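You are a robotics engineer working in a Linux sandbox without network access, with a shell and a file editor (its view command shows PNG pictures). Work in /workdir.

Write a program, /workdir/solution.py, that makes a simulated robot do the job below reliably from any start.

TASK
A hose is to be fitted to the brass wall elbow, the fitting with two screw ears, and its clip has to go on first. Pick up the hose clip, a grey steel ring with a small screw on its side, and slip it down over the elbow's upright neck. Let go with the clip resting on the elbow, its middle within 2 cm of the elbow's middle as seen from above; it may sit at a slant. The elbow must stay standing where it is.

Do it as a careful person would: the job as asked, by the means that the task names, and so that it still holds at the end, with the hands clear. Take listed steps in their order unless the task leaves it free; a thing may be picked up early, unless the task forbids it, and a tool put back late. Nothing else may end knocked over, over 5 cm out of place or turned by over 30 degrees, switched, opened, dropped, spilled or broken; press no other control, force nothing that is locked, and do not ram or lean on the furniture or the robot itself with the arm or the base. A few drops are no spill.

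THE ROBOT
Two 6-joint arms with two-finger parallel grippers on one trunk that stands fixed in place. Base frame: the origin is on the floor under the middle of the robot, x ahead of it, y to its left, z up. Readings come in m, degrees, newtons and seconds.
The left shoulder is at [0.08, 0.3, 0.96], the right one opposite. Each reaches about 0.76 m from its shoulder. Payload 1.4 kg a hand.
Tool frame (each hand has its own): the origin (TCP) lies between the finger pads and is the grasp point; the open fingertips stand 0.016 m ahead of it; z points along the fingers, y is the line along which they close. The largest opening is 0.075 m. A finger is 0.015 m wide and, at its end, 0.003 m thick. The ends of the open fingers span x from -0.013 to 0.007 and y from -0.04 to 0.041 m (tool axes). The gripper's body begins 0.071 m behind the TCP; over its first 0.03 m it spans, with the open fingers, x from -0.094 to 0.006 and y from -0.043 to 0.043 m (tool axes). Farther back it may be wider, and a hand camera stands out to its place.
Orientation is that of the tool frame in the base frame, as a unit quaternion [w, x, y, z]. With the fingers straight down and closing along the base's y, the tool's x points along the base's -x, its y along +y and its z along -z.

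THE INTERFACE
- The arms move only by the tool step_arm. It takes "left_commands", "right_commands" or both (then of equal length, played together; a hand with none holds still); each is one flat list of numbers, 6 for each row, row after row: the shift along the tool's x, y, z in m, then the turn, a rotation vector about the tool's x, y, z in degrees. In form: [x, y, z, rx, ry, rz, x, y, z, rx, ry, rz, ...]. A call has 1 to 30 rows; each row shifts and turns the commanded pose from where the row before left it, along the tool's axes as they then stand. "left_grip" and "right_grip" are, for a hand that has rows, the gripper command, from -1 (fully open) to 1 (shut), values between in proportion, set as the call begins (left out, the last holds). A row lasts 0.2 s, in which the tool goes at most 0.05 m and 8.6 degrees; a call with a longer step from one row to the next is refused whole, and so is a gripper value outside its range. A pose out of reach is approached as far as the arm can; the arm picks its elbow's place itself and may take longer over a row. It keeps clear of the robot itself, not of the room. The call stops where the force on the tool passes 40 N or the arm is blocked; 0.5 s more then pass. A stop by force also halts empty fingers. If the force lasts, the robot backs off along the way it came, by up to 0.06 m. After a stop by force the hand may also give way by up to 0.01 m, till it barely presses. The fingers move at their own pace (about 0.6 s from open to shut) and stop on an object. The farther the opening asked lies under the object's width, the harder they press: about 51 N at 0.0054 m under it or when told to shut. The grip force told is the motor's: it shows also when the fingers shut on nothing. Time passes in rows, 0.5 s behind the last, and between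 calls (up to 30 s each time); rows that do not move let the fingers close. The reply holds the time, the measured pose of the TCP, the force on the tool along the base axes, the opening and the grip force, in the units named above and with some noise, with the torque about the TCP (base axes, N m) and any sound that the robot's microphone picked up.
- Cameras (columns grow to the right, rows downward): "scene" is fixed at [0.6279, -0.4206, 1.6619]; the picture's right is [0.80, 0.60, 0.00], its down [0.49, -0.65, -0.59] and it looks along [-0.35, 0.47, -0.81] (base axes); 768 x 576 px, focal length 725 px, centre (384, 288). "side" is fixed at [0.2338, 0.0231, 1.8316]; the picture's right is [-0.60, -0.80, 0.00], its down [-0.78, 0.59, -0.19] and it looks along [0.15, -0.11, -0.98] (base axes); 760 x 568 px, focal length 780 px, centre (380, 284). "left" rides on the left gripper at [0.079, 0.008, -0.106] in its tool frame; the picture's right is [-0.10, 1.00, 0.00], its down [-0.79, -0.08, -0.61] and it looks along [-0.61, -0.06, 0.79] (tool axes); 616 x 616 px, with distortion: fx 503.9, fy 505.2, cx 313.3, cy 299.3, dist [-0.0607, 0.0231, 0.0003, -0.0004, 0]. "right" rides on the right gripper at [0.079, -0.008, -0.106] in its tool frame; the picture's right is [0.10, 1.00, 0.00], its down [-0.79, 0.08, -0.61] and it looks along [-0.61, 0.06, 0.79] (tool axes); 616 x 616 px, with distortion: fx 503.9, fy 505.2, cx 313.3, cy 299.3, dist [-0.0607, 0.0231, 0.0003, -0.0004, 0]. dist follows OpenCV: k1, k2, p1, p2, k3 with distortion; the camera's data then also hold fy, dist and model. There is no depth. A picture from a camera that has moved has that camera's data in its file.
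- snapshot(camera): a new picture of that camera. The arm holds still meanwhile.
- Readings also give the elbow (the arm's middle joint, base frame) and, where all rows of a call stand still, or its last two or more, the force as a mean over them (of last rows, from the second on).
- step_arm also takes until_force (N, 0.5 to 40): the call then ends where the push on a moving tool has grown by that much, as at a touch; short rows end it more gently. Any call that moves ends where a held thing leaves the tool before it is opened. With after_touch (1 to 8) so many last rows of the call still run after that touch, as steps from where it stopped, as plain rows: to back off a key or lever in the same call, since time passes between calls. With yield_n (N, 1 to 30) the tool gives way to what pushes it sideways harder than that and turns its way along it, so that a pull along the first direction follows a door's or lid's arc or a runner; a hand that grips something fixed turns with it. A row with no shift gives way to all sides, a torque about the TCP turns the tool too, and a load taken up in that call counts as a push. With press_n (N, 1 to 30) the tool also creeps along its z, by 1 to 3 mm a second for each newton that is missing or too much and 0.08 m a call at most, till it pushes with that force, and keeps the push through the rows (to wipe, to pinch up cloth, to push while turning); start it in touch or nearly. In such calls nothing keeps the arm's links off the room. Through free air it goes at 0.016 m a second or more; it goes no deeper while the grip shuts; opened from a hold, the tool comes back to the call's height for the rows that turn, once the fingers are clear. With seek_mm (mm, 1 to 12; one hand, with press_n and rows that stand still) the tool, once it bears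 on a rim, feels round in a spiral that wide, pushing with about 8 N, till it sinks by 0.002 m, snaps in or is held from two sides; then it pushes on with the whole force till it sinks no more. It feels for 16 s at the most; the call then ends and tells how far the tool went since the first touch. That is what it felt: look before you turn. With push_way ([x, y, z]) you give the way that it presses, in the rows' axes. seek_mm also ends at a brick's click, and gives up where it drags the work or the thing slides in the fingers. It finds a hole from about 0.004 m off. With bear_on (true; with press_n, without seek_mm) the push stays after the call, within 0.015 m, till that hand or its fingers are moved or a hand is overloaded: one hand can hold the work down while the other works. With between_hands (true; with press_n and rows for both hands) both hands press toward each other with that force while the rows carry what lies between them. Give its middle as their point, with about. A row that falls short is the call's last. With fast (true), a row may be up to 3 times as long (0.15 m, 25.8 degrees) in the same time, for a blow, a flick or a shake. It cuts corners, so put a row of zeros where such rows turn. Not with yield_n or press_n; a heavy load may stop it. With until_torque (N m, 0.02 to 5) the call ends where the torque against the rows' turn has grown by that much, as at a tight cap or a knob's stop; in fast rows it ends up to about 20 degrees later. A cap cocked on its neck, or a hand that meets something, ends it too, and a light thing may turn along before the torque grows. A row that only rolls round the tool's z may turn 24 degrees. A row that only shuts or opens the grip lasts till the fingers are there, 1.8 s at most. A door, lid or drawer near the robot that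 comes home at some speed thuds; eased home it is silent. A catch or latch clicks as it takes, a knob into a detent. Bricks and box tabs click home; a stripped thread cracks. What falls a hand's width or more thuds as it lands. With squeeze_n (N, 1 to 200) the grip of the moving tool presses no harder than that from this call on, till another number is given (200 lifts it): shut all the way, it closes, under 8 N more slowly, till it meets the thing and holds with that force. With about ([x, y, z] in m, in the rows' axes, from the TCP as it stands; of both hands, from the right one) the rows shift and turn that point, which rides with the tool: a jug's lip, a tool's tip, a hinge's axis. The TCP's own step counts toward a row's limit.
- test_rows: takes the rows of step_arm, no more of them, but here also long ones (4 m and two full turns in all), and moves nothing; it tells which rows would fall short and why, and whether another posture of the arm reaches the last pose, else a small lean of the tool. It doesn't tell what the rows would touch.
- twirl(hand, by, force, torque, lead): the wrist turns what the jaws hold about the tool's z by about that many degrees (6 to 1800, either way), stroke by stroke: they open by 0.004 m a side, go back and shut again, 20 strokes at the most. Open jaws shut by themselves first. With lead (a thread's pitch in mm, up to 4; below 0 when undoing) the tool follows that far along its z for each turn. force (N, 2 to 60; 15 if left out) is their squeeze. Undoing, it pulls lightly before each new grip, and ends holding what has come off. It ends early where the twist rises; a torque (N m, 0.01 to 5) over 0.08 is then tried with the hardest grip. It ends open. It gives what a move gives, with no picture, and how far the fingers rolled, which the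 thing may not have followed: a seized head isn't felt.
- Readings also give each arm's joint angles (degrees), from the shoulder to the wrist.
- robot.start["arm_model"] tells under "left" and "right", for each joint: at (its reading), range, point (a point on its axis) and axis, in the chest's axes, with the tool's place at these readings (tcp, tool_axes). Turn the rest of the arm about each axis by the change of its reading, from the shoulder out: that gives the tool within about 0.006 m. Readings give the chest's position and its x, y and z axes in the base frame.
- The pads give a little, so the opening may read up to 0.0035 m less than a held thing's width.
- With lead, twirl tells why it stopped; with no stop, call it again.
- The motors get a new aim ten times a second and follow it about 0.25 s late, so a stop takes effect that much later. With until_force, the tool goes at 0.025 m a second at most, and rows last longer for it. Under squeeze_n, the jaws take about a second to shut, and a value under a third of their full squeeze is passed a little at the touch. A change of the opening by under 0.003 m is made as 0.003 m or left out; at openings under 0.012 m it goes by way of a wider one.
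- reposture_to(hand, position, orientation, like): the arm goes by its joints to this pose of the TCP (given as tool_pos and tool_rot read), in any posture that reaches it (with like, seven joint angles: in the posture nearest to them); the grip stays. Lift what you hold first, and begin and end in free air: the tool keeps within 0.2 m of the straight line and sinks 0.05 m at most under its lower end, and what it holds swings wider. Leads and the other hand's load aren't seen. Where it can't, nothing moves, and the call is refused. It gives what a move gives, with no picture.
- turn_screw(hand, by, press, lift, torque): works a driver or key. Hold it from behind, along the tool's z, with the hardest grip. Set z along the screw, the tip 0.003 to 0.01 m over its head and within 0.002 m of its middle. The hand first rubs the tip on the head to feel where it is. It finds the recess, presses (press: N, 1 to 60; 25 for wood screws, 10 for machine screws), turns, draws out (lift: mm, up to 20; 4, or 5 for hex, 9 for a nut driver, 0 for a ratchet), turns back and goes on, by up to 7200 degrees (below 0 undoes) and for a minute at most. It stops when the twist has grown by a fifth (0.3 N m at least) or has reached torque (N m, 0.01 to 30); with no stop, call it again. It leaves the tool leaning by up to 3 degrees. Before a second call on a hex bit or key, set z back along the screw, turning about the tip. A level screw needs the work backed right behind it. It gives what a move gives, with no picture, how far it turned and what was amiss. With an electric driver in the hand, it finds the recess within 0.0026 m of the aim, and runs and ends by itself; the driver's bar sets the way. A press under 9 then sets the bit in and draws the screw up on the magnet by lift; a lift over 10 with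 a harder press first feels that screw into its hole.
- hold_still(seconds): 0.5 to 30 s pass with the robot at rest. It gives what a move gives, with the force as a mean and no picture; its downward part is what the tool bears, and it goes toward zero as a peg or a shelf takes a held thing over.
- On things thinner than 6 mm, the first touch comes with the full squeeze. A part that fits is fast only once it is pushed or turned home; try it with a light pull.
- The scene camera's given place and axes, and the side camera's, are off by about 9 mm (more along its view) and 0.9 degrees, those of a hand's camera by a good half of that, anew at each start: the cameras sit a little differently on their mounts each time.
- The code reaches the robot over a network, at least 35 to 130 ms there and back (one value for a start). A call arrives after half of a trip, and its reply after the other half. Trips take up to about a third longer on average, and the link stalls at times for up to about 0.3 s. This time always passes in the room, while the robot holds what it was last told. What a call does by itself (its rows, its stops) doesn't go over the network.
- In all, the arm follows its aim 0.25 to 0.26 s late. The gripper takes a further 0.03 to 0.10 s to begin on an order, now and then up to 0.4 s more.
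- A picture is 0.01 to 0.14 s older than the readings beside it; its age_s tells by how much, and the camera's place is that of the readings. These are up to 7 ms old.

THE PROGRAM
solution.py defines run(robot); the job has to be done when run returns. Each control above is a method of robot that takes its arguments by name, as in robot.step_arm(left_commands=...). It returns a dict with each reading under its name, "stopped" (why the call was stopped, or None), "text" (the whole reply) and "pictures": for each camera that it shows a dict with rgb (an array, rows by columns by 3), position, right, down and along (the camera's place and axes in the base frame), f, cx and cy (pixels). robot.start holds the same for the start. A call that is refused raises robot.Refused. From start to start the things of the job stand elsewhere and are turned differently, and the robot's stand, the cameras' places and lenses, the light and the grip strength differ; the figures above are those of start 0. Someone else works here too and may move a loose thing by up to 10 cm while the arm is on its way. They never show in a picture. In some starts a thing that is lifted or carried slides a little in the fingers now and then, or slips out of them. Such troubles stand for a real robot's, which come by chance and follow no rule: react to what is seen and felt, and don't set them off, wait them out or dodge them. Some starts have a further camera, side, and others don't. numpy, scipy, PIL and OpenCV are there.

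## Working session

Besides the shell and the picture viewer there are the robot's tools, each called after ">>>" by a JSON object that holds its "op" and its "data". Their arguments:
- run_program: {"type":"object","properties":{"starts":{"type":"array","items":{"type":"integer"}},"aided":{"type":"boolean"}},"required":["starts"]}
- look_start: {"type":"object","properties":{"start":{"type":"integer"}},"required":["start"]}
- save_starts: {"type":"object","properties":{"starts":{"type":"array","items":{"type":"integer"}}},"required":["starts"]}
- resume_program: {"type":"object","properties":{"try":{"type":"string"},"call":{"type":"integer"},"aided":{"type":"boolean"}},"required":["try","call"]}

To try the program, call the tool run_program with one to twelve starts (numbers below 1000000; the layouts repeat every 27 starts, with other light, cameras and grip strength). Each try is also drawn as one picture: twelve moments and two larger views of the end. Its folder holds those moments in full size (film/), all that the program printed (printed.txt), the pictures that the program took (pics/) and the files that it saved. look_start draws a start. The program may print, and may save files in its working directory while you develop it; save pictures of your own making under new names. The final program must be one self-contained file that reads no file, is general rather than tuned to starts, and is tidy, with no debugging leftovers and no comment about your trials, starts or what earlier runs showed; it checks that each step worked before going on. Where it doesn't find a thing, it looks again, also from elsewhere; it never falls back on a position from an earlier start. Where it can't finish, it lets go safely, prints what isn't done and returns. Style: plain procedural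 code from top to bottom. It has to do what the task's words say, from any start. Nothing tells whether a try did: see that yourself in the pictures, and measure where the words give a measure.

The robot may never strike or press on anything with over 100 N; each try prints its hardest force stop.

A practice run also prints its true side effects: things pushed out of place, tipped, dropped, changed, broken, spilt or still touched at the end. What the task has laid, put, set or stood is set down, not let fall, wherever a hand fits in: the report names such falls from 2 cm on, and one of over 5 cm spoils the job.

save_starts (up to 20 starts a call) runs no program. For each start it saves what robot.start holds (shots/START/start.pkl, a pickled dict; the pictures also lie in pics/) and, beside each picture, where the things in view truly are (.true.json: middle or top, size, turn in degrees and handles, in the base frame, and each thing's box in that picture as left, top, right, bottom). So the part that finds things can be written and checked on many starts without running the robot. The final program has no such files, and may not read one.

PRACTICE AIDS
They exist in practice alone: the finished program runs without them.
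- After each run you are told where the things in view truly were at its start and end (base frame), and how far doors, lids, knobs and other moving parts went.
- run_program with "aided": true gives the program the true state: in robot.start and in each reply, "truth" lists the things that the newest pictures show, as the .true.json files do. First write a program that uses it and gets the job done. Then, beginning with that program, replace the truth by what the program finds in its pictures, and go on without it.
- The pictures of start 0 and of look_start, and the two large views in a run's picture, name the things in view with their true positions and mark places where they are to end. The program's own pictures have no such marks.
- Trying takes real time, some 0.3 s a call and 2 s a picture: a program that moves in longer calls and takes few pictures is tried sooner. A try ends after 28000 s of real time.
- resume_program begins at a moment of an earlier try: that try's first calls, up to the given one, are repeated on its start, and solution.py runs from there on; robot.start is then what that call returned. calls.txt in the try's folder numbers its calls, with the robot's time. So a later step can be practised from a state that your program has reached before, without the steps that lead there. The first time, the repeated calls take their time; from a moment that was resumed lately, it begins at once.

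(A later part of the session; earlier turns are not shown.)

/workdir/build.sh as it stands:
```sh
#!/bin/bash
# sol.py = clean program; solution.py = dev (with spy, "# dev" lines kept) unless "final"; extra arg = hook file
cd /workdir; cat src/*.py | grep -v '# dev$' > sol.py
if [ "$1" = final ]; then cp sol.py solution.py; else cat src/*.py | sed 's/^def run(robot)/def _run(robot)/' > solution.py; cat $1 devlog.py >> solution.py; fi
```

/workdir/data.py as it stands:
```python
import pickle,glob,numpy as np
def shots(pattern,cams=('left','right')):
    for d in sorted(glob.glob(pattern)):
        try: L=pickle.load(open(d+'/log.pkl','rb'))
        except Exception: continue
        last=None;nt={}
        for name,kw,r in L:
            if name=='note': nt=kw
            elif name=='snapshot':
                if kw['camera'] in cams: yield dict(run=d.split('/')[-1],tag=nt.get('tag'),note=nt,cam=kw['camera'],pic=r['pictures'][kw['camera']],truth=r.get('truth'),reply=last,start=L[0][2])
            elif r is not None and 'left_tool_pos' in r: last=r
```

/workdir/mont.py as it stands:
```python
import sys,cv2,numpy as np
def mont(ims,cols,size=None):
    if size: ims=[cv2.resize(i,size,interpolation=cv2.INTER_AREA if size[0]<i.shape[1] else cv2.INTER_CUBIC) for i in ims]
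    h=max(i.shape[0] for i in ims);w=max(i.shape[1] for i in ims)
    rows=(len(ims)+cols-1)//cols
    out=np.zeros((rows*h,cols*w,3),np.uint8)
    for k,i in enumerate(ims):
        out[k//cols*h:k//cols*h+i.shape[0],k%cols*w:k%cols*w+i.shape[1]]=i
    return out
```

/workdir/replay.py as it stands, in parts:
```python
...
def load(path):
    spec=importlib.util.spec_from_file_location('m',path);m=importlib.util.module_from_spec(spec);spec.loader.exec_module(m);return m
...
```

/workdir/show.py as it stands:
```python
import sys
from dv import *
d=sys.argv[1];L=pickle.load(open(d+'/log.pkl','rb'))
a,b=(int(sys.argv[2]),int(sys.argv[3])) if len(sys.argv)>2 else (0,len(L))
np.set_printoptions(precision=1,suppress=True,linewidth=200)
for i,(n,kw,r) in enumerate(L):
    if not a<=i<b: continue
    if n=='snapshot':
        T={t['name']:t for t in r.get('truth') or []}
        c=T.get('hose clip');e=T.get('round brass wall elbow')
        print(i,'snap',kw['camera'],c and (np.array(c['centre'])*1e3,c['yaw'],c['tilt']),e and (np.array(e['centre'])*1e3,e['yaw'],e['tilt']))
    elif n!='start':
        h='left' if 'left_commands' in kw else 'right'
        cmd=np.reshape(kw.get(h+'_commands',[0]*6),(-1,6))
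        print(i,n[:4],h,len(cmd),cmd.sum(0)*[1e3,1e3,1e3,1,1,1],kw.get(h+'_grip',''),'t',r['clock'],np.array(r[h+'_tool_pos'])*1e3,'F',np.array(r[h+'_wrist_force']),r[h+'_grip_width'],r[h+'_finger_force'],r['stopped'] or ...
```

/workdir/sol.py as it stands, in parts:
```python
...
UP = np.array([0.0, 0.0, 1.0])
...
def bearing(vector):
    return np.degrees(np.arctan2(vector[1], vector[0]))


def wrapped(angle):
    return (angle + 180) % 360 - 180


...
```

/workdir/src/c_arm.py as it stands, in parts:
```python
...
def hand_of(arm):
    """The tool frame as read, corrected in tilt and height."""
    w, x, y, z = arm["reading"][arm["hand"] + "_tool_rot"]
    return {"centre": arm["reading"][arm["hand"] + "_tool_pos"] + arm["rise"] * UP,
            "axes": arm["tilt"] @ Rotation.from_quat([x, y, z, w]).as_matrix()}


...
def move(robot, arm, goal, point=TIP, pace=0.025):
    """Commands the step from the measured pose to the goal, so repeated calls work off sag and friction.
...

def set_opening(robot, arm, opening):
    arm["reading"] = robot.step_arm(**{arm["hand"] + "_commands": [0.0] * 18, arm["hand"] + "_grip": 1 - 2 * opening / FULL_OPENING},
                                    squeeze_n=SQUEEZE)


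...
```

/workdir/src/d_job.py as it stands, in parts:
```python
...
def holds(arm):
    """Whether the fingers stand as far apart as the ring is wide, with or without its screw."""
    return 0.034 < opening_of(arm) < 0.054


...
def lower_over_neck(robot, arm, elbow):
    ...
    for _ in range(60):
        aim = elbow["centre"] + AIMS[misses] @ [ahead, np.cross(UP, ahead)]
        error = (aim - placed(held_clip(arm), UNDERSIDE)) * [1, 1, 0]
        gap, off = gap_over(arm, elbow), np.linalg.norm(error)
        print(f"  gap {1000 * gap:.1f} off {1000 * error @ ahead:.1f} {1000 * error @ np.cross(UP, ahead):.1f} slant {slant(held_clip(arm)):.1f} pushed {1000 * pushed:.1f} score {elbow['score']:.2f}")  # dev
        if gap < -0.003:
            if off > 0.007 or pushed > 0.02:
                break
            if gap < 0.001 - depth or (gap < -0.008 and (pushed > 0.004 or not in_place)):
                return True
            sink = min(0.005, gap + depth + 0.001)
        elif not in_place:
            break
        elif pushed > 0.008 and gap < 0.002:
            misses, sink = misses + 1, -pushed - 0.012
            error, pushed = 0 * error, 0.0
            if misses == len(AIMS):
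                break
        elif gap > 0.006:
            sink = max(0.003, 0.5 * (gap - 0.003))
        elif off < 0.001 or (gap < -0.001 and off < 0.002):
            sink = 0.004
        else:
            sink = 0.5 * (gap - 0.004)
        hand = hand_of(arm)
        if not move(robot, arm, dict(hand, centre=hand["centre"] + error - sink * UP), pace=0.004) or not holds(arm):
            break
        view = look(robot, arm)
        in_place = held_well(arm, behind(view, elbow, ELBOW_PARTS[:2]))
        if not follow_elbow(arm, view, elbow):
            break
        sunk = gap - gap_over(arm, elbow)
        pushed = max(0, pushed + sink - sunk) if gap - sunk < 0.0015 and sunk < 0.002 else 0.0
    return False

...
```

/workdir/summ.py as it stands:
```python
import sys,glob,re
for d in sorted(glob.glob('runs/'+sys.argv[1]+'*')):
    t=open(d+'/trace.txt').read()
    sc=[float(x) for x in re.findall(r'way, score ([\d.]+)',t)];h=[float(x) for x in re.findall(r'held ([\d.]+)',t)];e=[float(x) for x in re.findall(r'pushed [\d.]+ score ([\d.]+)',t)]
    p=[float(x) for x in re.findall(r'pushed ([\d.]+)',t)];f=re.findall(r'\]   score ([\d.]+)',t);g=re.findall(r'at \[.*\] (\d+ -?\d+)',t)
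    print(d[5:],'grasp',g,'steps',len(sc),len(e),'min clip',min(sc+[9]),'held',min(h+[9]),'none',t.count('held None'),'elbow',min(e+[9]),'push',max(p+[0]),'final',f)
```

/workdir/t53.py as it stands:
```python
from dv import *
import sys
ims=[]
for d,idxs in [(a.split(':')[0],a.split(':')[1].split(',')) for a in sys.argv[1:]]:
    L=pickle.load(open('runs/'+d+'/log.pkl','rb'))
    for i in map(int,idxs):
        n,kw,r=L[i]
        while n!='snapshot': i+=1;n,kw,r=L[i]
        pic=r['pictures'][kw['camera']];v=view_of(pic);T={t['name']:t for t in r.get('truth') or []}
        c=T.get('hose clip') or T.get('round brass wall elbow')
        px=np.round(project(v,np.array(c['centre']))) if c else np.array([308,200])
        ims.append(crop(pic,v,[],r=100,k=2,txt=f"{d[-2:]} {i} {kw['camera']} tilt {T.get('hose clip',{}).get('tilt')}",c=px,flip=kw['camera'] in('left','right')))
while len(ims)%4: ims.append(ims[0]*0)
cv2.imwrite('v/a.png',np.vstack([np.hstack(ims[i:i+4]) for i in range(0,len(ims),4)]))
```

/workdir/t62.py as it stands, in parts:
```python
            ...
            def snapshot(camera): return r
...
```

>>> {"op": "run_program", "data": {"starts": [63,71,200,201,202,203,204,205,207,208,209,210], "aided": true}}

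```text
start 63: the program ran to its end; ended at 89 s after 68 calls; force stops 0; side effects: none; picture: runs/020_start63/film.png
truly, at the start (base frame, m): hose clip middle [0.492, 0.077, 0.906], turned 139.0 degrees; round brass wall elbow middle [0.606, 0.266, 0.917], turned 149.0 degrees; right door of the left cupboard middle [0.479, 0.201, 0.505], turned to 0.0 degrees (shut 0.0, open 108.0); left door of the right cupboard middle [0.479, -0.201, 0.505], turned to 0.0 degrees (shut 0.0, open 108.0); copper coupling middle [0.775, -0.144, 0.909], turned -90.0 degrees; tee bin middle [0.785, 0.425, 0.926], turned -90.0 degrees; scale power key middle [0.785, -0.43, 0.947], slid to -0.0 (shut 0.0, open 0.002); copper coupling middle [0.751, -0.088, 0.909], turned -67.0 degrees; copper coupling middle [0.773, -0.12, 0.909], turned 178.0 degrees; copper coupling middle [0.739, -0.053, 0.909], turned -113.0 degrees; copper coupling middle [0.81, -0.194, 0.909], turned -93.0 degrees; tare key middle [0.785, -0.475, 0.947], slid to -0.0 (shut 0.0, open 0.002); copper coupling middle [0.797, -0.147, 0.909], turned -71.0 degrees; copper coupling middle [0.774, -0.097, 0.909], turned -90.0 degrees; copper coupling middle [0.757, -0.059, 0.909], turned -111.0 degrees; copper slip coupling middle [0.819, -0.167, 0.909], turned -163.0 degrees
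truly, at the end (base frame, m): hose clip middle [0.605, 0.267, 0.919], turned -180.0 degrees; round brass wall elbow middle [0.606, 0.266, 0.917], turned 149.0 degrees
truly, parts that move: right door of the left cupboard turns from 0 (shut) to 108 (open) degrees: 0 at the start, 0 to 0 on the way, 0 at the end; left door of the right cupboard turns from 0 (shut) to 108 (open) degrees: 0 at the start, 0 to 0 on the way, 0 at the end; scale power key slides from 0 (shut) to 2 (open) mm: -0 at the start, -0 to -0 on the way, -0 at the end; tare key slides from 0 (shut) to 2 (open) mm: -0 at the start, -0 to -0 on the way, -0 at the end; sample key slides from 0 (shut) to 2 (open) mm: -0 at the start, -0 to -0 on the way, -0 at the end
[10] Reaching for the clip with the left hand. | [66] The clip rests round the neck, 1 mm off its middle. | [68] Done.

start 71: the program ran to its end; ended at 108 s after 74 calls; force stops 0; side effects: none; picture: runs/020_start71/film.png
truly, at the start (base frame, m): hose clip middle [0.564, -0.268, 0.906], turned 36.0 degrees; round brass wall elbow middle [0.46, -0.245, 0.917], turned -130.0 degrees; right door of the left cupboard middle [0.429, 0.201, 0.505], turned to 0.0 degrees (shut 0.0, open 108.0); left door of the right cupboard middle [0.429, -0.201, 0.505], turned to 0.0 degrees (shut 0.0, open 108.0); copper coupling middle [0.725, -0.144, 0.909], turned -90.0 degrees; tee bin middle [0.735, 0.425, 0.926], turned -90.0 degrees; short copper tube middle [0.516, -0.695, 0.912], turned -92.0 degrees; copper coupling middle [0.701, -0.088, 0.909], turned -67.0 degrees
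truly, at the end (base frame, m): hose clip middle [0.463, -0.252, 0.917], turned 16.0 degrees; round brass wall elbow middle [0.461, -0.245, 0.917], turned -130.0 degrees; short copper tube middle [0.516, -0.695, 0.912], turned -92.0 degrees
truly, parts that move: right door of the left cupboard turns from 0 (shut) to 108 (open) degrees: 0 at the start, 0 to 0 on the way, 0 at the end; left door of the right cupboard turns from 0 (shut) to 108 (open) degrees: 0 at the start, 0 to 0 on the way, 0 at the end; scale power key slides from 0 (shut) to 2 (open) mm: -0 at the start, -0 to -0 on the way, -0 at the end; tare key slides from 0 (shut) to 2 (open) mm: -0 at the start, -0 to -0 on the way, -0 at the end; sample key slides from 0 (shut) to 2 (open) mm: -0 at the start, -0 to -0 on the way, -0 at the end
[10] Reaching for the clip with the right hand. | [14] The clip is not where it was, or the way to it is block | [15] Reaching for the clip with the right hand. | [17] The clip is not where it was, or the way to it is block | [17] Reaching for the clip with the right hand. | [73] The clip rests round the neck, 2 mm off its middle. | [74] Done.

start 200: the program ran to its end; ended at 119 s after 68 calls; force stops 0; side effects: none; picture: runs/020_start200/film.png
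truly, at the start (base frame, m): hose clip middle [0.579, -0.073, 0.906], turned -3.0 degrees; round brass wall elbow middle [0.5, 0.121, 0.917], turned -158.0 degrees; left door of the right cupboard middle [0.429, -0.201, 0.505], turned to 0.0 degrees (shut 0.0, open 108.0); right door of the left cupboard middle [0.429, 0.201, 0.505], turned to 0.0 degrees (shut 0.0, open 108.0); copper coupling middle [0.725, -0.144, 0.909], turned -90.0 degrees; tee bin middle [0.735, 0.425, 0.926], turned -90.0 degrees; copper coupling middle [0.701, -0.088, 0.909], turned -67.0 degrees
truly, at the end (base frame, m): hose clip middle [0.505, 0.116, 0.917], turned 39.0 degrees; round brass wall elbow middle [0.501, 0.122, 0.917], turned -158.0 degrees; short copper tube middle [0.516, -0.695, 0.912], turned -92.0 degrees
truly, parts that move: left door of the right cupboard turns from 0 (shut) to 108 (open) degrees: 0 at the start, 0 to 0 on the way, 0 at the end; right door of the left cupboard turns from 0 (shut) to 108 (open) degrees: 0 at the start, 0 to 0 on the way, 0 at the end
[10] Reaching for the clip with the right hand. | [15] The clip is not where it was, or the way to it is block | [16] Reaching for the clip with the right hand. | [18] The clip is not where it was, or the way to it is block | [18] Reaching for the clip with the right hand. | [67] The clip rests round the neck, 3 mm off its middle. | [68] Done.

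start 201: the program ran to its end; ended at 92 s after 58 calls; force stops 0; side effects: none; picture: runs/020_start201/film.png
truly, at the start (base frame, m): hose clip middle [0.571, -0.162, 0.906], turned -41.0 degrees; round brass wall elbow middle [0.543, -0.065, 0.917], turned 107.0 degrees; left door of the right cupboard middle [0.429, -0.201, 0.505], turned to 0.0 degrees (shut 0.0, open 108.0); right door of the left cupboard middle [0.429, 0.201, 0.505], turned to 0.0 degrees (shut 0.0, open 108.0); copper coupling middle [0.725, -0.144, 0.909], turned -90.0 degrees; copper coupling middle [0.701, -0.088, 0.909], turned -67.0 degrees; tee bin middle [0.735, 0.425, 0.926], turned -90.0 degrees
truly, at the end (base frame, m): hose clip middle [0.539, -0.069, 0.917], turned -40.0 degrees; round brass wall elbow middle [0.544, -0.065, 0.917], turned 107.0 degrees; short copper tube middle [0.516, -0.695, 0.912], turned -92.0 degrees
truly, parts that move: left door of the right cupboard turns from 0 (shut) to 108 (open) degrees: 0 at the start, 0 to 0 on the way, 0 at the end; right door of the left cupboard turns from 0 (shut) to 108 (open) degrees: 0 at the start, 0 to 0 on the way, 0 at the end
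[11] Reaching for the clip with the right hand. | [57] The clip rests round the neck, 2 mm off its middle. | [58] Done.

start 202: the program ran to its end; ended at 82 s after 60 calls; force stops 0; side effects: none; picture: runs/020_start202/film.png
truly, at the start (base frame, m): hose clip middle [0.524, -0.189, 0.906], turned 172.0 degrees; round brass wall elbow middle [0.501, 0.092, 0.917], turned 91.0 degrees; left door of the right cupboard middle [0.429, -0.201, 0.505], turned to 0.0 degrees (shut 0.0, open 108.0); right door of the left cupboard middle [0.429, 0.201, 0.505], turned to 0.0 degrees (shut 0.0, open 108.0); copper coupling middle [0.725, -0.144, 0.909], turned -90.0 degrees; copper coupling middle [0.701, -0.088, 0.909], turned -67.0 degrees; tee bin middle [0.735, 0.425, 0.926], turned -90.0 degrees
truly, at the end (base frame, m): hose clip middle [0.495, 0.095, 0.917], turned -135.0 degrees; round brass wall elbow middle [0.5, 0.092, 0.917], turned 90.0 degrees
truly, parts that move: left door of the right cupboard turns from 0 (shut) to 108 (open) degrees: 0 at the start, 0 to 0 on the way, 0 at the end; right door of the left cupboard turns from 0 (shut) to 108 (open) degrees: 0 at the start, 0 to 0 on the way, 0 at the end; scale power key slides from 0 (shut) to 2 (open) mm: -0 at the start, -0 to -0 on the way, -0 at the end
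[11] Reaching for the clip with the right hand. | [59] The clip rests round the neck, 1 mm off its middle. | [60] Done.

start 203: the program ran to its end; ended at 75 s after 59 calls; force stops 0; side effects: none; picture: runs/020_start203/film.png
truly, at the start (base frame, m): hose clip middle [0.641, -0.187, 0.906], turned 176.0 degrees; round brass wall elbow middle [0.551, -0.141, 0.917], turned -152.0 degrees; left door of the right cupboard middle [0.479, -0.201, 0.505], turned to 0.0 degrees (shut 0.0, open 108.0); right door of the left cupboard middle [0.479, 0.201, 0.505], turned to 0.0 degrees (shut 0.0, open 108.0); tee bin middle [0.785, 0.425, 0.926], turned -90.0 degrees; copper coupling middle [0.775, -0.144, 0.909], turned -90.0 degrees; copper coupling middle [0.751, -0.088, 0.909], turned -67.0 degrees; scale power key middle [0.785, -0.43, 0.947], slid to -0.0 (shut 0.0, open 0.002); copper coupling middle [0.773, -0.12, 0.909], turned 178.0 degrees; copper coupling middle [0.739, -0.053, 0.909], turned -113.0 degrees; copper coupling middle [0.81, -0.194, 0.909], turned -93.0 degrees; copper coupling middle [0.774, -0.097, 0.909], turned -90.0 degrees; copper coupling middle [0.797, -0.147, 0.909], turned -71.0 degrees; tare key middle [0.785, -0.475, 0.947], slid to -0.0 (shut 0.0, open 0.002); copper coupling middle [0.757, -0.059, 0.909], turned -111.0 degrees; copper slip coupling middle [0.819, -0.167, 0.909], turned -163.0 degrees
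truly, at the end (base frame, m): hose clip middle [0.552, -0.139, 0.92], turned -168.0 degrees; round brass wall elbow middle [0.551, -0.141, 0.917], turned -152.0 degrees
truly, parts that move: left door of the right cupboard turns from 0 (shut) to 108 (open) degrees: 0 at the start, 0 to 0 on the way, 0 at the end; right door of the left cupboard turns from 0 (shut) to 108 (open) degrees: 0 at the start, 0 to 0 on the way, 0 at the end; scale power key slides from 0 (shut) to 2 (open) mm: -0 at the start, -0 to -0 on the way, -0 at the end; tare key slides from 0 (shut) to 2 (open) mm: -0 at the start, -0 to -0 on the way, -0 at the end
[11] Reaching for the clip with the right hand. | [58] The clip rests round the neck, 1 mm off its middle. | [59] Done.

start 204: the program ran to its end; ended at 97 s after 60 calls; force stops 0; side effects: none; picture: runs/020_start204/film.png
truly, at the start (base frame, m): hose clip middle [0.573, -0.066, 0.906], turned -130.0 degrees; round brass wall elbow middle [0.498, 0.077, 0.917], turned 46.0 degrees; left door of the right cupboard middle [0.429, -0.201, 0.505], turned to 0.0 degrees (shut 0.0, open 108.0); right door of the left cupboard middle [0.429, 0.201, 0.505], turned to 0.0 degrees (shut 0.0, open 108.0); tee bin middle [0.735, 0.425, 0.926], turned -90.0 degrees; copper coupling middle [0.725, -0.144, 0.909], turned -90.0 degrees; copper coupling middle [0.701, -0.088, 0.909], turned -67.0 degrees
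truly, at the end (base frame, m): hose clip middle [0.493, 0.078, 0.917], turned -85.0 degrees; round brass wall elbow middle [0.5, 0.077, 0.917], turned 45.0 degrees; short copper tube middle [0.516, -0.695, 0.912], turned -92.0 degrees; short copper tube middle [0.488, -0.73, 0.912], turned -88.0 degrees
truly, parts that move: left door of the right cupboard turns from 0 (shut) to 108 (open) degrees: 0 at the start, 0 to 0 on the way, 0 at the end; right door of the left cupboard turns from 0 (shut) to 108 (open) degrees: 0 at the start, 0 to 0 on the way, 0 at the end
[10] Reaching for the clip with the right hand. | [59] The clip rests round the neck, 5 mm off its middle. | [60] Done.

start 205: the program ran to its end; ended at 116 s after 91 calls; force stops 0; side effects: none; picture: runs/020_start205/film.png
truly, at the start (base frame, m): hose clip middle [0.567, -0.044, 0.906], turned 75.0 degrees; round brass wall elbow middle [0.623, 0.172, 0.917], turned 69.0 degrees; right door of the left cupboard middle [0.429, 0.251, 0.505], turned to 0.0 degrees (shut 0.0, open 108.0); short copper tube middle [0.516, -0.645, 0.912], turned -92.0 degrees; tube tray middle [0.53, -0.66, 0.911], turned -90.0 degrees; left door of the right cupboard middle [0.429, -0.151, 0.505], turned to 0.0 degrees (shut 0.0, open 108.0); long copper tube middle [0.544, -0.666, 0.912], turned -89.0 degrees; scale power key middle [0.735, -0.38, 0.947], slid to -0.0 (shut 0.0, open 0.002); long copper tube middle [0.572, -0.66, 0.912], turned -90.0 degrees
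truly, at the end (base frame, m): hose clip middle [0.625, 0.175, 0.919], turned 101.0 degrees; round brass wall elbow middle [0.624, 0.172, 0.917], turned 69.0 degrees; short copper tube middle [0.516, -0.645, 0.912], turned -92.0 degrees; short copper tube middle [0.488, -0.68, 0.912], turned -88.0 degrees; tube tray middle [0.53, -0.66, 0.911], turned -90.0 degrees; long copper tube middle [0.544, -0.666, 0.912], turned -89.0 degrees; long copper tube middle [0.572, -0.66, 0.912], turned -90.0 degrees
truly, parts that move: right door of the left cupboard turns from 0 (shut) to 108 (open) degrees: 0 at the start, 0 to 0 on the way, 0 at the end; left door of the right cupboard turns from 0 (shut) to 108 (open) degrees: 0 at the start, 0 to 0 on the way, 0 at the end; scale power key slides from 0 (shut) to 2 (open) mm: -0 at the start, -0 to -0 on the way, -0 at the end; tare key slides from 0 (shut) to 2 (open) mm: -0 at the start, -0 to -0 on the way, -0 at the end
[10] Reaching for the clip with the left hand. | [23] The clip is not where it was, or the way to it is block | [26] Reaching for the clip with the left hand. | [90] The clip rests round the neck, 1 mm off its middle. | [91] Done.

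start 207: the program ran to its end; ended at 112 s after 90 calls; force stops 0; side effects: none; picture: runs/020_start207/film.png
truly, at the start (base frame, m): hose clip middle [0.57, -0.022, 0.906], turned 130.0 degrees; round brass wall elbow middle [0.442, 0.07, 0.917], turned 167.0 degrees; left door of the right cupboard middle [0.429, -0.201, 0.505], turned to 0.0 degrees (shut 0.0, open 108.0); right door of the left cupboard middle [0.429, 0.201, 0.505], turned to 0.0 degrees (shut 0.0, open 108.0); copper coupling middle [0.725, -0.144, 0.909], turned -90.0 degrees; copper coupling middle [0.701, -0.088, 0.909], turned -67.0 degrees; tee bin middle [0.735, 0.425, 0.926], turned -90.0 degrees
truly, at the end (base frame, m): hose clip middle [0.443, 0.07, 0.92], turned 152.0 degrees; round brass wall elbow middle [0.442, 0.07, 0.917], turned 167.0 degrees
truly, parts that move: left door of the right cupboard turns from 0 (shut) to 108 (open) degrees: 0 at the start, 0 to 0 on the way, 0 at the end; right door of the left cupboard turns from 0 (shut) to 108 (open) degrees: 0 at the start, 0 to 0 on the way, 0 at the end
[10] Reaching for the clip with the right hand. | [89] The clip rests round the neck, 1 mm off its middle. | [90] Done.

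start 208: the program ran to its end; ended at 98 s after 66 calls; force stops 0; side effects: none; picture: runs/020_start208/film.png
truly, at the start (base frame, m): hose clip middle [0.511, -0.243, 0.906], turned -179.0 degrees; round brass wall elbow middle [0.48, -0.076, 0.917], turned -154.0 degrees; left door of the right cupboard middle [0.429, -0.251, 0.505], turned to 0.0 degrees (shut 0.0, open 108.0); right door of the left cupboard middle [0.429, 0.151, 0.505], turned to 0.0 degrees (shut 0.0, open 108.0); copper coupling middle [0.701, -0.138, 0.909], turned -67.0 degrees; copper coupling middle [0.689, -0.103, 0.909], turned -113.0 degrees; copper coupling middle [0.725, -0.194, 0.909], turned -90.0 degrees; hand brush middle [0.6, 0.35, 0.553], turned -86.0 degrees; copper coupling middle [0.723, -0.17, 0.909], turned 178.0 degrees; copper coupling middle [0.707, -0.109, 0.909], turned -111.0 degrees; copper coupling middle [0.724, -0.147, 0.909], turned -90.0 degrees
truly, at the end (base frame, m): hose clip middle [0.479, -0.075, 0.92], turned -154.0 degrees; round brass wall elbow middle [0.48, -0.076, 0.917], turned -154.0 degrees
truly, parts that move: left door of the right cupboard turns from 0 (shut) to 108 (open) degrees: 0 at the start, 0 to 0 on the way, 0 at the end; right door of the left cupboard turns from 0 (shut) to 108 (open) degrees: 0 at the start, 0 to 0 on the way, 0 at the end
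[10] Reaching for the clip with the right hand. | [14] The clip is not where it was, or the way to it is block | [15] Reaching for the clip with the right hand. | [17] The clip is not where it was, or the way to it is block | [17] Reaching for the clip with the right hand. | [65] The clip rests round the neck, 0 mm off its middle. | [66] Done.

start 209: the program ran to its end; ended at 89 s after 68 calls; force stops 0; side effects: none; picture: runs/020_start209/film.png
truly, at the start (base frame, m): hose clip middle [0.433, -0.13, 0.906], turned -5.0 degrees; round brass wall elbow middle [0.536, -0.196, 0.917], turned -160.0 degrees; left door of the right cupboard middle [0.429, -0.201, 0.505], turned to 0.0 degrees (shut 0.0, open 108.0); right door of the left cupboard middle [0.429, 0.201, 0.505], turned to 0.0 degrees (shut 0.0, open 108.0); copper coupling middle [0.725, -0.144, 0.909], turned -90.0 degrees; copper coupling middle [0.701, -0.088, 0.909], turned -67.0 degrees
truly, at the end (base frame, m): hose clip middle [0.534, -0.192, 0.916], turned -52.0 degrees; round brass wall elbow middle [0.536, -0.187, 0.917], turned -162.0 degrees; short copper tube middle [0.516, -0.695, 0.912], turned -92.0 degrees
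truly, parts that move: left door of the right cupboard turns from 0 (shut) to 108 (open) degrees: 0 at the start, 0 to 0 on the way, 0 at the end; right door of the left cupboard turns from 0 (shut) to 108 (open) degrees: 0 at the start, 0 to 0 on the way, 0 at the end
[11] Reaching for the clip with the right hand. | [66] The clip rests round the neck, 1 mm off its middle. | [68] Done.

start 210: the program ran to its end; ended at 81 s after 63 calls; force stops 0; side effects: none; picture: runs/020_start210/film.png
truly, at the start (base frame, m): hose clip middle [0.439, 0.12, 0.906], turned -66.0 degrees; round brass wall elbow middle [0.6, 0.208, 0.917], turned -104.0 degrees; right door of the left cupboard middle [0.429, 0.251, 0.505], turned to 0.0 degrees (shut 0.0, open 108.0); left door of the right cupboard middle [0.429, -0.151, 0.505], turned to 0.0 degrees (shut 0.0, open 108.0)
truly, at the end (base frame, m): hose clip middle [0.599, 0.207, 0.92], turned -78.0 degrees; round brass wall elbow middle [0.6, 0.208, 0.917], turned -104.0 degrees; short copper tube middle [0.516, -0.645, 0.912], turned -92.0 degrees; short copper tube middle [0.488, -0.68, 0.912], turned -88.0 degrees; tube tray middle [0.53, -0.66, 0.911], turned -90.0 degrees
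truly, parts that move: right door of the left cupboard turns from 0 (shut) to 108 (open) degrees: 0 at the start, 0 to 0 on the way, 0 at the end; left door of the right cupboard turns from 0 (shut) to 108 (open) degrees: 0 at the start, 0 to 0 on the way, 0 at the end
[10] Reaching for the clip with the left hand. | [62] The clip rests round the neck, 5 mm off its middle. | [63] Done.
```

```bash
cd /workdir && export OMP_NUM_THREADS=1; python summ.py 020; sed -n '/held/,$p' runs/020_start209/trace.txt; python show.py runs/020_start209 40 66
```

```text
020_start200 grasp ['40 162', '40 90', '46 90'] steps 7 10 min clip 0.53 held 0.38 none 0 elbow 0.44 push 2.0 final ['0.36']
020_start201 grasp ['28 162'] steps 7 8 min clip 0.59 held 0.31 none 0 elbow 0.52 push 2.2 final ['0.46']
020_start202 grasp ['34 -90'] steps 8 9 min clip 0.55 held 0.34 none 0 elbow 0.43 push 3.7 final ['0.57']
020_start203 grasp ['34 -90'] steps 5 12 min clip 0.6 held 0.53 none 0 elbow 0.47 push 2.5 final ['0.65']
020_start204 grasp ['34 212'] steps 9 7 min clip 0.53 held 0.28 none 0 elbow 0.5 push 7.0 final ['0.42']
020_start205 grasp ['34 -18', '37 -18'] steps 12 18 min clip 0.68 held 0.53 none 0 elbow 0.45 push 3.1 final ['0.67']
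020_start207 grasp ['31 -13'] steps 7 25 min clip 0.68 held 0.49 none 0 elbow 0.41 push 5.7 final ['0.51']
020_start208 grasp ['22 -90', '22 -90', '22 -90'] steps 9 9 min clip 0.69 held 0.46 none 0 elbow 0.53 push 4.9 final ['0.60']
020_start209 grasp ['22 162'] steps 9 12 min clip 0.7 held 0.41 none 0 elbow 0.5 push 4.1 final ['0.57']
020_start210 grasp ['31 162'] steps 8 11 min clip 0.64 held 0.4 none 0 elbow 0.48 push 5.5 final ['0.30']
020_start63 grasp ['25 -90'] steps 7 13 min clip 0.72 held 0.49 none 0 elbow 0.54 push 7.1 final ['0.67']
020_start71 grasp ['22 42', '22 42', '22 90'] steps 9 12 min clip 0.73 held 0.47 none 0 elbow 0.49 push 5.1 final ['0.50']
[36]   held 0.45 [-0.3  0.1  0.3] 1
[38]   held 0.41 [-0.3  0.1  0.3] 0
[38]   gap 39.7 off 6.9 -3.0 slant 2.1 pushed 0.0 score 0.60
[40]   held 0.43 [-0.3  0.1  0.4] 1
[40]   gap 25.2 off 0.7 0.2 slant 2.3 pushed 0.0 score 0.57
[42]   held 0.48 [-0.3  0.   0.4] 0
[42]   gap 11.8 off -0.3 0.5 slant 1.9 pushed 0.0 score 0.55
[44]   held 0.48 [-0.3  0.1  0.4] 0
[44]   gap 6.7 off -0.3 0.5 slant 2.0 pushed 0.0 score 0.57
[46]   held 0.49 [-0.3  0.1  0.4] 1
[46]   gap 3.6 off -0.5 0.4 slant 2.4 pushed 0.0 score 0.55
[48]   held 0.49 [-0.3  0.1  0.4] 1
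[48]   gap -0.3 off -1.1 0.5 slant 2.6 pushed 0.0 score 0.57
[50]   held 0.46 [-0.3  0.1  0.5] 1
[50]   gap -2.7 off 1.2 0.5 slant 2.3 pushed 0.0 score 0.50
[52]   held 0.49 [-0.3  0.1  0.5] 1
[52]   gap -7.8 off 1.3 0.5 slant 2.4 pushed 0.0 score 0.52
[54]   held 0.48 [-0.3  0.1  0.5] 0
[54]   gap -8.9 off -1.2 0.6 slant 2.3 pushed 3.9 score 0.54
[56]   held 0.48 [-0.3  0.1  0.5] 1
[56]   gap -11.4 off -1.0 0.6 slant 1.8 pushed 0.0 score 0.52
[58]   held 0.46 [-0.3  0.1  0.5] 1
[58]   gap -11.5 off -1.2 0.5 slant 1.7 pushed 2.0 score 0.52
[60]   held 0.46 [-0.4  0.1  0.5] 1
[60]   gap -11.5 off -1.1 0.6 slant 1.6 pushed 4.1 score 0.50
[66] The clip rests round the neck, 1 mm off its middle.
[66]   score 0.57
[68] Done.
40 snap right (array([ 533., -203.,  964.]), -59.0, 3) (array([ 536., -196.,  917.]), -160.0, 0)
41 step right 3 [ 3.2  0.3 10.6  0.   0.   0. ]  t 59.4 [ 536.  -203.2  959.7] F [2.1 0.7 2. ] 0.0392 25.9 
42 snap right (array([ 534., -202.,  951.]), -59.0, 3) (array([ 536., -196.,  917.]), -160.0, 0)
43 step right 2 [1.8 0.5 4.  0.  0.  0. ]  t 60.9 [ 535.9 -203.2  954.6] F [2.3 0.5 2.3] 0.0392 26.0 
44 snap right (array([ 534., -203.,  946.]), -59.0, 3) (array([ 536., -196.,  917.]), -160.0, 0)
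45 step right 1 [1.3 0.5 2.7 0.  0.  0. ]  t 62.2 [ 536.1 -202.9  951.5] F [2.6 0.  2.3] 0.0392 26.0 
46 snap right (array([ 534., -203.,  943.]), -59.0, 3) (array([ 536., -196.,  917.]), -160.0, 0)
47 step right 2 [1.9 0.5 3.6 0.  0.  0. ]  t 63.6 [ 536.6 -202.9  947.6] F [1.6 1.4 2.2] 0.0392 25.5 
48 snap right (array([ 535., -202.,  939.]), -59.0, 3) (array([ 536., -196.,  917.]), -160.0, 0)
49 step right 1 [ 0.3  0.5 -2.4  0.   0.   0. ]  t 64.9 [ 535.  -203.2  945.3] F [3.  0.9 0.1] 0.0392 25.6 
50 snap right (array([ 533., -203.,  936.]), -59.0, 2) (array([ 536., -196.,  917.]), -160.0, 0)
51 step right 2 [0.3 0.5 4.2 0.  0.  0. ]  t 66.4 [ 534.6 -202.8  940.4] F [4.9 1.1 2.4] 0.0392 25.8 
52 snap right (array([ 533., -203.,  931.]), -59.0, 2) (array([ 536., -196.,  917.]), -160.0, 0)
53 step right 2 [0.5 0.6 5.1 0.  0.  0. ]  t 68.0 [ 536.7 -202.3  938.8] F [2.6 0.4 2.7] 0.0392 26.0 
54 snap right (array([ 535., -202.,  930.]), -59.0, 2) (array([ 536., -196.,  917.]), -160.0, 0)
55 step right 2 [2.7 0.6 3.9 0.  0.  0. ]  t 69.5 [ 536.5 -202.   936.6] F [6.  1.4 4. ] 0.0392 25.8 
56 snap right (array([ 535., -202.,  928.]), -59.0, 3) (array([ 536., -196.,  917.]), -160.0, 0)
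57 step right 1 [1.7 0.6 1.6 0.  0.  0. ]  t 70.8 [ 536.5 -202.1  936.4] F [5.7 1.  4.5] 0.0392 25.8 
58 snap right (array([ 535., -202.,  928.]), -59.0, 3) (array([ 536., -196.,  917.]), -160.0, 0)
59 step right 1 [1.8 0.6 1.4 0.  0.  0. ]  t 72.1 [ 536.2 -201.6  936.3] F [5.8 1.1 5.9] 0.0392 26.1 
60 snap right (array([ 535., -202.,  928.]), -59.0, 3) (array([ 536., -196.,  917.]), -160.0, 0)
61 step right 3 [0. 0. 0. 0. 0. 0.] -0.7066666666666668 t 74.0 [ 538.  -202.1  936.8] F [4.5 0.9 4.1] 0.064 0.1 
62 step right 4 [-14.7  -0.3 -36.6   0.    0.    0. ]  t 75.5 [ 534.1 -203.1  971.1] F [-9.8 -2.2 -3.9] 0.0642 0.1 
63 step right 1 [-1.8 -0.  -4.8  0.   0.   0. ]  t 76.3 [ 533.5 -203.   975.5] F [-6.3 -1.8 -2.9] 0.0642 0.1 
64 step right 3 [0. 0. 0. 0. 0. 0.] -1.0 t 78.1 [ 533.5 -203.4  975.6] F [-0.4  0.5  0.5] 0.075 0.1 
65 step right 2 [ 24.2   1.7 -18.4   0.    0.    0. ]  t 79.2 [ 507.8 -206.   977.8] F [8.8 0.6 3.3] 0.075 0.2 
```

```bash
cd /workdir && export OMP_NUM_THREADS=1; cat > t65.py <<'E'
from dv import *
import sys
np.set_printoptions(precision=0,suppress=True,linewidth=200)
n=0
for d in sorted(sum([glob.glob('runs/'+p) for p in sys.argv[1:]],[])):
    try: L=pickle.load(open(d+'/log.pkl','rb'))
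    except Exception as e: continue
    last=None;ev=[];grips=[];rd=None;n+=1;rel=''
    for i,(nm,kw,r) in enumerate(L):
        if nm!='snapshot' and nm!='start':
            for h in('left','right'):
                if h+'_grip' in kw:
                    grips.append(i)
                    if rd and .034<rd[h+'_grip_width']<.054 and kw[h+'_grip']<.9 and last:
                        w,x,y,z=r[h+'_tool_rot'];hd=bearing(Rotation.from_quat([x,y,z,w]).as_matrix()[:,2]);rel=f"outlet {abs(wrapped(last[2]-90-hd)):.0f}"
            rd=r
        for t in (r or {}).get('truth') or []:
            if t['name']=='round brass wall elbow' and nm in('snapshot','start'):
                p=np.array(t['centre'][:2])
                if last and np.linalg.norm(p-last[1])>.0018: ev.append(f"{last[0]}-{i}{'R' if any(last[0]<g<i for g in grips) else ''}:{(p-last[1])*1e3}")
                last=(i,p,t['yaw'])
    if ev or (rel and 70<int(rel[7:])<110): print(d[5:],rel,*ev)
print(n)
E
python t65.py '012*' '013*' '015*' '016*' '017*' '018*' '020*'
```

```text
012_start14 outlet 98
012_start6 outlet 108
013_start16 outlet 14 77-79:[-1. -2.] 115-117:[-2.  1.] 117-119:[-10.   2.] 173-175:[ 2. -1.]
013_start19 outlet 81
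013_start20 outlet 96
013_start26 outlet 77
015_start15 outlet 85
015_start16 outlet 15 41-43:[2. 0.]
015_start2 outlet 90
015_start3 outlet 87
016_start41 outlet 96
016_start42 outlet 86
017_start56 outlet 88
017_start60 outlet 104
017_start65 outlet 72
018_start57 outlet 87 143-145:[3. 0.] 145-147:[ 2. -1.]
018_start74 outlet 93
018_start76 outlet 32 108-110:[-1.  2.]
020_start200 outlet 72
020_start203 outlet 98
020_start204 outlet 87
020_start208 outlet 83
020_start209 outlet 100 60-66R:[0. 9.]
62
```

```bash
cd /workdir && cat > rel.py <<'E'
import numpy as np
from scipy.spatial.transform import Rotation
EASE=0.0
def run(robot):
    def up(r,d,n=1):
        w,x,y,z=r['right_tool_rot'];a=Rotation.from_quat([x,y,z,w]).as_matrix()
        return robot.step_arm(right_commands=[*(a[2]*d/n),0,0,0]*n)
    def show(t,r):
        T={t['name']:t['centre'] for t in robot.snapshot(camera='right')['truth']}
        print(t,r['right_tool_pos'],r['right_wrist_force'][2],T.get('round brass wall elbow'),T.get('hose clip'))
    r=robot.step_arm(right_commands=[0.]*6);show('start',r)
    if EASE: r=up(r,EASE,2);show('eased',r)
    r=robot.step_arm(right_commands=[0.]*18,right_grip=1-2*.064/.075,squeeze_n=25);show('open',r)
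    r=up(r,.04,4);show('up',r)
E
cp rel.py solution.py; sed -n 58,63p runs/020_start209/calls.txt | cut -c1-100
```

```text
58 70.9 s snapshot
59 72.1 s step_arm
60 72.2 s snapshot
61 74.0 s step_arm
62 75.5 s step_arm
63 76.3 s step_arm
```

>>> {"op": "resume_program", "data": {"try": "020_start209", "call": 60, "aided": true}}

```text
start 209: the program ran to its end; ended at 76 s after 6 calls; force stops 0; side effects: none; picture: runs/021_start209/film.png
truly, at the start (base frame, m): hose clip middle [0.433, -0.13, 0.906], turned -5.0 degrees; round brass wall elbow middle [0.536, -0.196, 0.917], turned -160.0 degrees; left door of the right cupboard middle [0.429, -0.201, 0.505], turned to 0.0 degrees (shut 0.0, open 108.0); right door of the left cupboard middle [0.429, 0.201, 0.505], turned to 0.0 degrees (shut 0.0, open 108.0); copper coupling middle [0.725, -0.144, 0.909], turned -90.0 degrees; copper coupling middle [0.701, -0.088, 0.909], turned -67.0 degrees
truly, at the end (base frame, m): hose clip middle [0.534, -0.192, 0.917], turned -55.0 degrees; round brass wall elbow middle [0.535, -0.187, 0.917], turned -164.0 degrees; copper coupling middle [0.725, -0.144, 0.909], turned -90.0 degrees; copper coupling middle [0.701, -0.088, 0.909], turned -67.0 degrees; copper coupling middle [0.723, -0.12, 0.909], turned 178.0 degrees; copper coupling middle [0.689, -0.053, 0.909], turned -113.0 degrees; copper coupling middle [0.724, -0.097, 0.909], turned -90.0 degrees; copper coupling middle [0.747, -0.147, 0.909], turned -71.0 degrees; copper coupling middle [0.707, -0.059, 0.909], turned -111.0 degrees; copper coupling middle [0.76, -0.194, 0.909], turned -93.0 degrees; copper coupling middle [0.725, -0.066, 0.909], turned -112.0 degrees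; copper slip coupling middle [0.769, -0.167, 0.909], turned -163.0 degrees; copper coupling middle [0.748, -0.097, 0.909], turned -168.0 degrees; copper coupling middle [0.766, -0.144, 0.909], turned -73.0 degrees; copper coupling middle [0.761, -0.117, 0.909], turned -72.0 degrees; copper coupling middle [0.741, -0.072, 0.909], turned -114.0 degrees
truly, parts that move: left door of the right cupboard turns from 0 (shut) to 108 (open) degrees: 0 at the start, 0 to 0 on the way, 0 at the end; right door of the left cupboard turns from 0 (shut) to 108 (open) degrees: 0 at the start, 0 to 0 on the way, 0 at the end
start [0.5361, -0.2017, 0.9361] 4.1 [0.536, -0.196, 0.917] [0.535, -0.202, 0.928]
open [0.5383, -0.2021, 0.9368] 3.7 [0.535, -0.187, 0.917] [0.534, -0.192, 0.917]
up [0.534, -0.203, 0.9697] -3.1 [0.535, -0.187, 0.917] [0.534, -0.192, 0.917]
```

```bash
cd /workdir && sed 's/^EASE=0.0/EASE=0.008/' rel.py > solution.py
```

```text
(no output)
```

>>> {"op": "resume_program", "data": {"try": "020_start209", "call": 60, "aided": true}}

```text
start 209: the program ran to its end; ended at 78 s after 8 calls; force stops 0; side effects: none; picture: runs/022_start209/film.png
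truly, at the start (base frame, m): hose clip middle [0.433, -0.13, 0.906], turned -5.0 degrees; round brass wall elbow middle [0.536, -0.196, 0.917], turned -160.0 degrees; left door of the right cupboard middle [0.429, -0.201, 0.505], turned to 0.0 degrees (shut 0.0, open 108.0); right door of the left cupboard middle [0.429, 0.201, 0.505], turned to 0.0 degrees (shut 0.0, open 108.0); copper coupling middle [0.725, -0.144, 0.909], turned -90.0 degrees; copper coupling middle [0.701, -0.088, 0.909], turned -67.0 degrees
truly, at the end (base frame, m): hose clip middle [0.534, -0.201, 0.917], turned -46.0 degrees; round brass wall elbow middle [0.536, -0.195, 0.917], turned -160.0 degrees; copper coupling middle [0.725, -0.144, 0.909], turned -90.0 degrees; copper coupling middle [0.701, -0.088, 0.909], turned -67.0 degrees; copper coupling middle [0.723, -0.12, 0.909], turned 178.0 degrees; copper coupling middle [0.689, -0.053, 0.909], turned -113.0 degrees; copper coupling middle [0.724, -0.097, 0.909], turned -90.0 degrees; copper coupling middle [0.747, -0.147, 0.909], turned -71.0 degrees; copper coupling middle [0.707, -0.059, 0.909], turned -111.0 degrees; copper coupling middle [0.76, -0.194, 0.909], turned -93.0 degrees; copper coupling middle [0.725, -0.066, 0.909], turned -112.0 degrees; copper slip coupling middle [0.769, -0.167, 0.909], turned -163.0 degrees; copper coupling middle [0.748, -0.097, 0.909], turned -168.0 degrees; copper coupling middle [0.766, -0.144, 0.909], turned -73.0 degrees; copper coupling middle [0.761, -0.117, 0.909], turned -72.0 degrees; copper coupling middle [0.741, -0.072, 0.909], turned -114.0 degrees
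truly, parts that move: left door of the right cupboard turns from 0 (shut) to 108 (open) degrees: 0 at the start, 0 to 0 on the way, 0 at the end; right door of the left cupboard turns from 0 (shut) to 108 (open) degrees: 0 at the start, 0 to 0 on the way, 0 at the end
start [0.5362, -0.2016, 0.9362] 5.7 [0.536, -0.196, 0.917] [0.535, -0.202, 0.928]
eased [0.5338, -0.2022, 0.9367] -2.2 [0.536, -0.196, 0.917] [0.532, -0.203, 0.928]
open [0.5338, -0.2022, 0.9369] -0.3 [0.536, -0.195, 0.917] [0.534, -0.201, 0.917]
up [0.5329, -0.2023, 0.9788] -3.5 [0.536, -0.195, 0.917] [0.534, -0.201, 0.917]
```

```bash
cd /workdir && export OMP_NUM_THREADS=1; python - <<'E'
p='src/d_job.py';s=open(p).read()
s=s.replace('''            if gap < 0.001 - depth or (gap < -0.008 and (pushed > 0.004 or not in_place)):
                return True
''','''            if gap < 0.001 - depth or (gap < -0.008 and (pushed > 0.004 or not in_place)):
                # A finger that still presses on the outlet would drag the elbow along as it opens.
                shift_hand(robot, arm, (pushed + 0.005) * UP)
                return True
''')
s=s.replace('''        hand = hand_of(arm)
        if not move(robot, arm, dict(hand, centre=hand["centre"] + error - sink * UP), pace=0.004) or not holds(arm):
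''','''        if not shift_hand(robot, arm, error - sink * UP) or not holds(arm):
''')
open(p,'w').write(s)
p='src/c_arm.py';s=open(p).read()
s=s.replace('''def set_opening(''','''def shift_hand(robot, arm, shift):
    hand = hand_of(arm)
    return move(robot, arm, dict(hand, centre=hand["centre"] + shift), pace=0.004)


def set_opening(''')
open(p,'w').write(s)
E
./build.sh
awk '/gap/' runs/020_start207/trace.txt | awk '{printf "%s/%s,%s p%s; ", $3,$5,$6,$10}'; echo; cat t38.py | head -30; python t53.py 020_start210:62 020_start200:67 020_start204:59 020_start201:57
```

```text
27.2/6.9,-2.0 p0.0; 27.9/1.2,-1.6 p0.0; 16.1/-0.8,-1.3 p0.0; 9.1/-0.9,-1.3 p0.0; 3.1/0.9,-0.7 p0.0; 3.1/0.9,0.7 p0.0; 3.1/0.9,0.8 p0.0; 3.6/0.6,0.8 p0.0; 3.0/-0.4,0.9 p0.0; 0.5/-2.6,1.1 p0.0; 0.5/-2.7,1.1 p0.0; 0.5/-2.6,0.9 p0.0; 0.3/-2.0,0.7 p0.0; -1.2/2.0,0.3 p0.0; -1.1/2.7,-0.0 p0.0; 5.9/1.8,-0.3 p0.0; 8.0/0.9,-0.2 p0.0; 7.5/0.8,-0.3 p0.0; 5.2/-0.2,-0.3 p0.0; 1.9/-1.3,-0.3 p0.0; 0.2/-0.1,-0.3 p0.0; -3.3/0.2,-0.2 p0.0; -10.4/1.4,-0.2 p0.0; -10.1/1.0,-0.1 p3.4; -11.2/-1.2,-0.1 p5.7; 
from replay import *
d=sys.argv[1]
L,rec=replay(d,['clip_on_neck','with_screw'])
ims=[]
for i,h,a,r in rec:
    if h=='clip_on_neck':
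        c=[r2 for k,h2,a2,r2 in rec if k==i and h2=='with_screw'];c.sort(key=lambda x:-x['score'])
        T=truth(L[i][2]['truth'])
        print(i,r and round(r['score'],2),[(round(x['score'],2),round(slant(x)),round(1e3*apart(placed(x,UNDERSIDE/2),a[1]['centre']),1)) for x in c],T.get('tilt'))
        pic=list(L[i][2]['pictures'].values())[0]
        ims.append(crop(pic,a[0],[(elbow_edges,a[1])]+[(clip_edges,x) for x in c[:1]],r=100,k=2.6,txt=str(i)))
cv2.imwrite('v/a.png',mont(ims,3))
```

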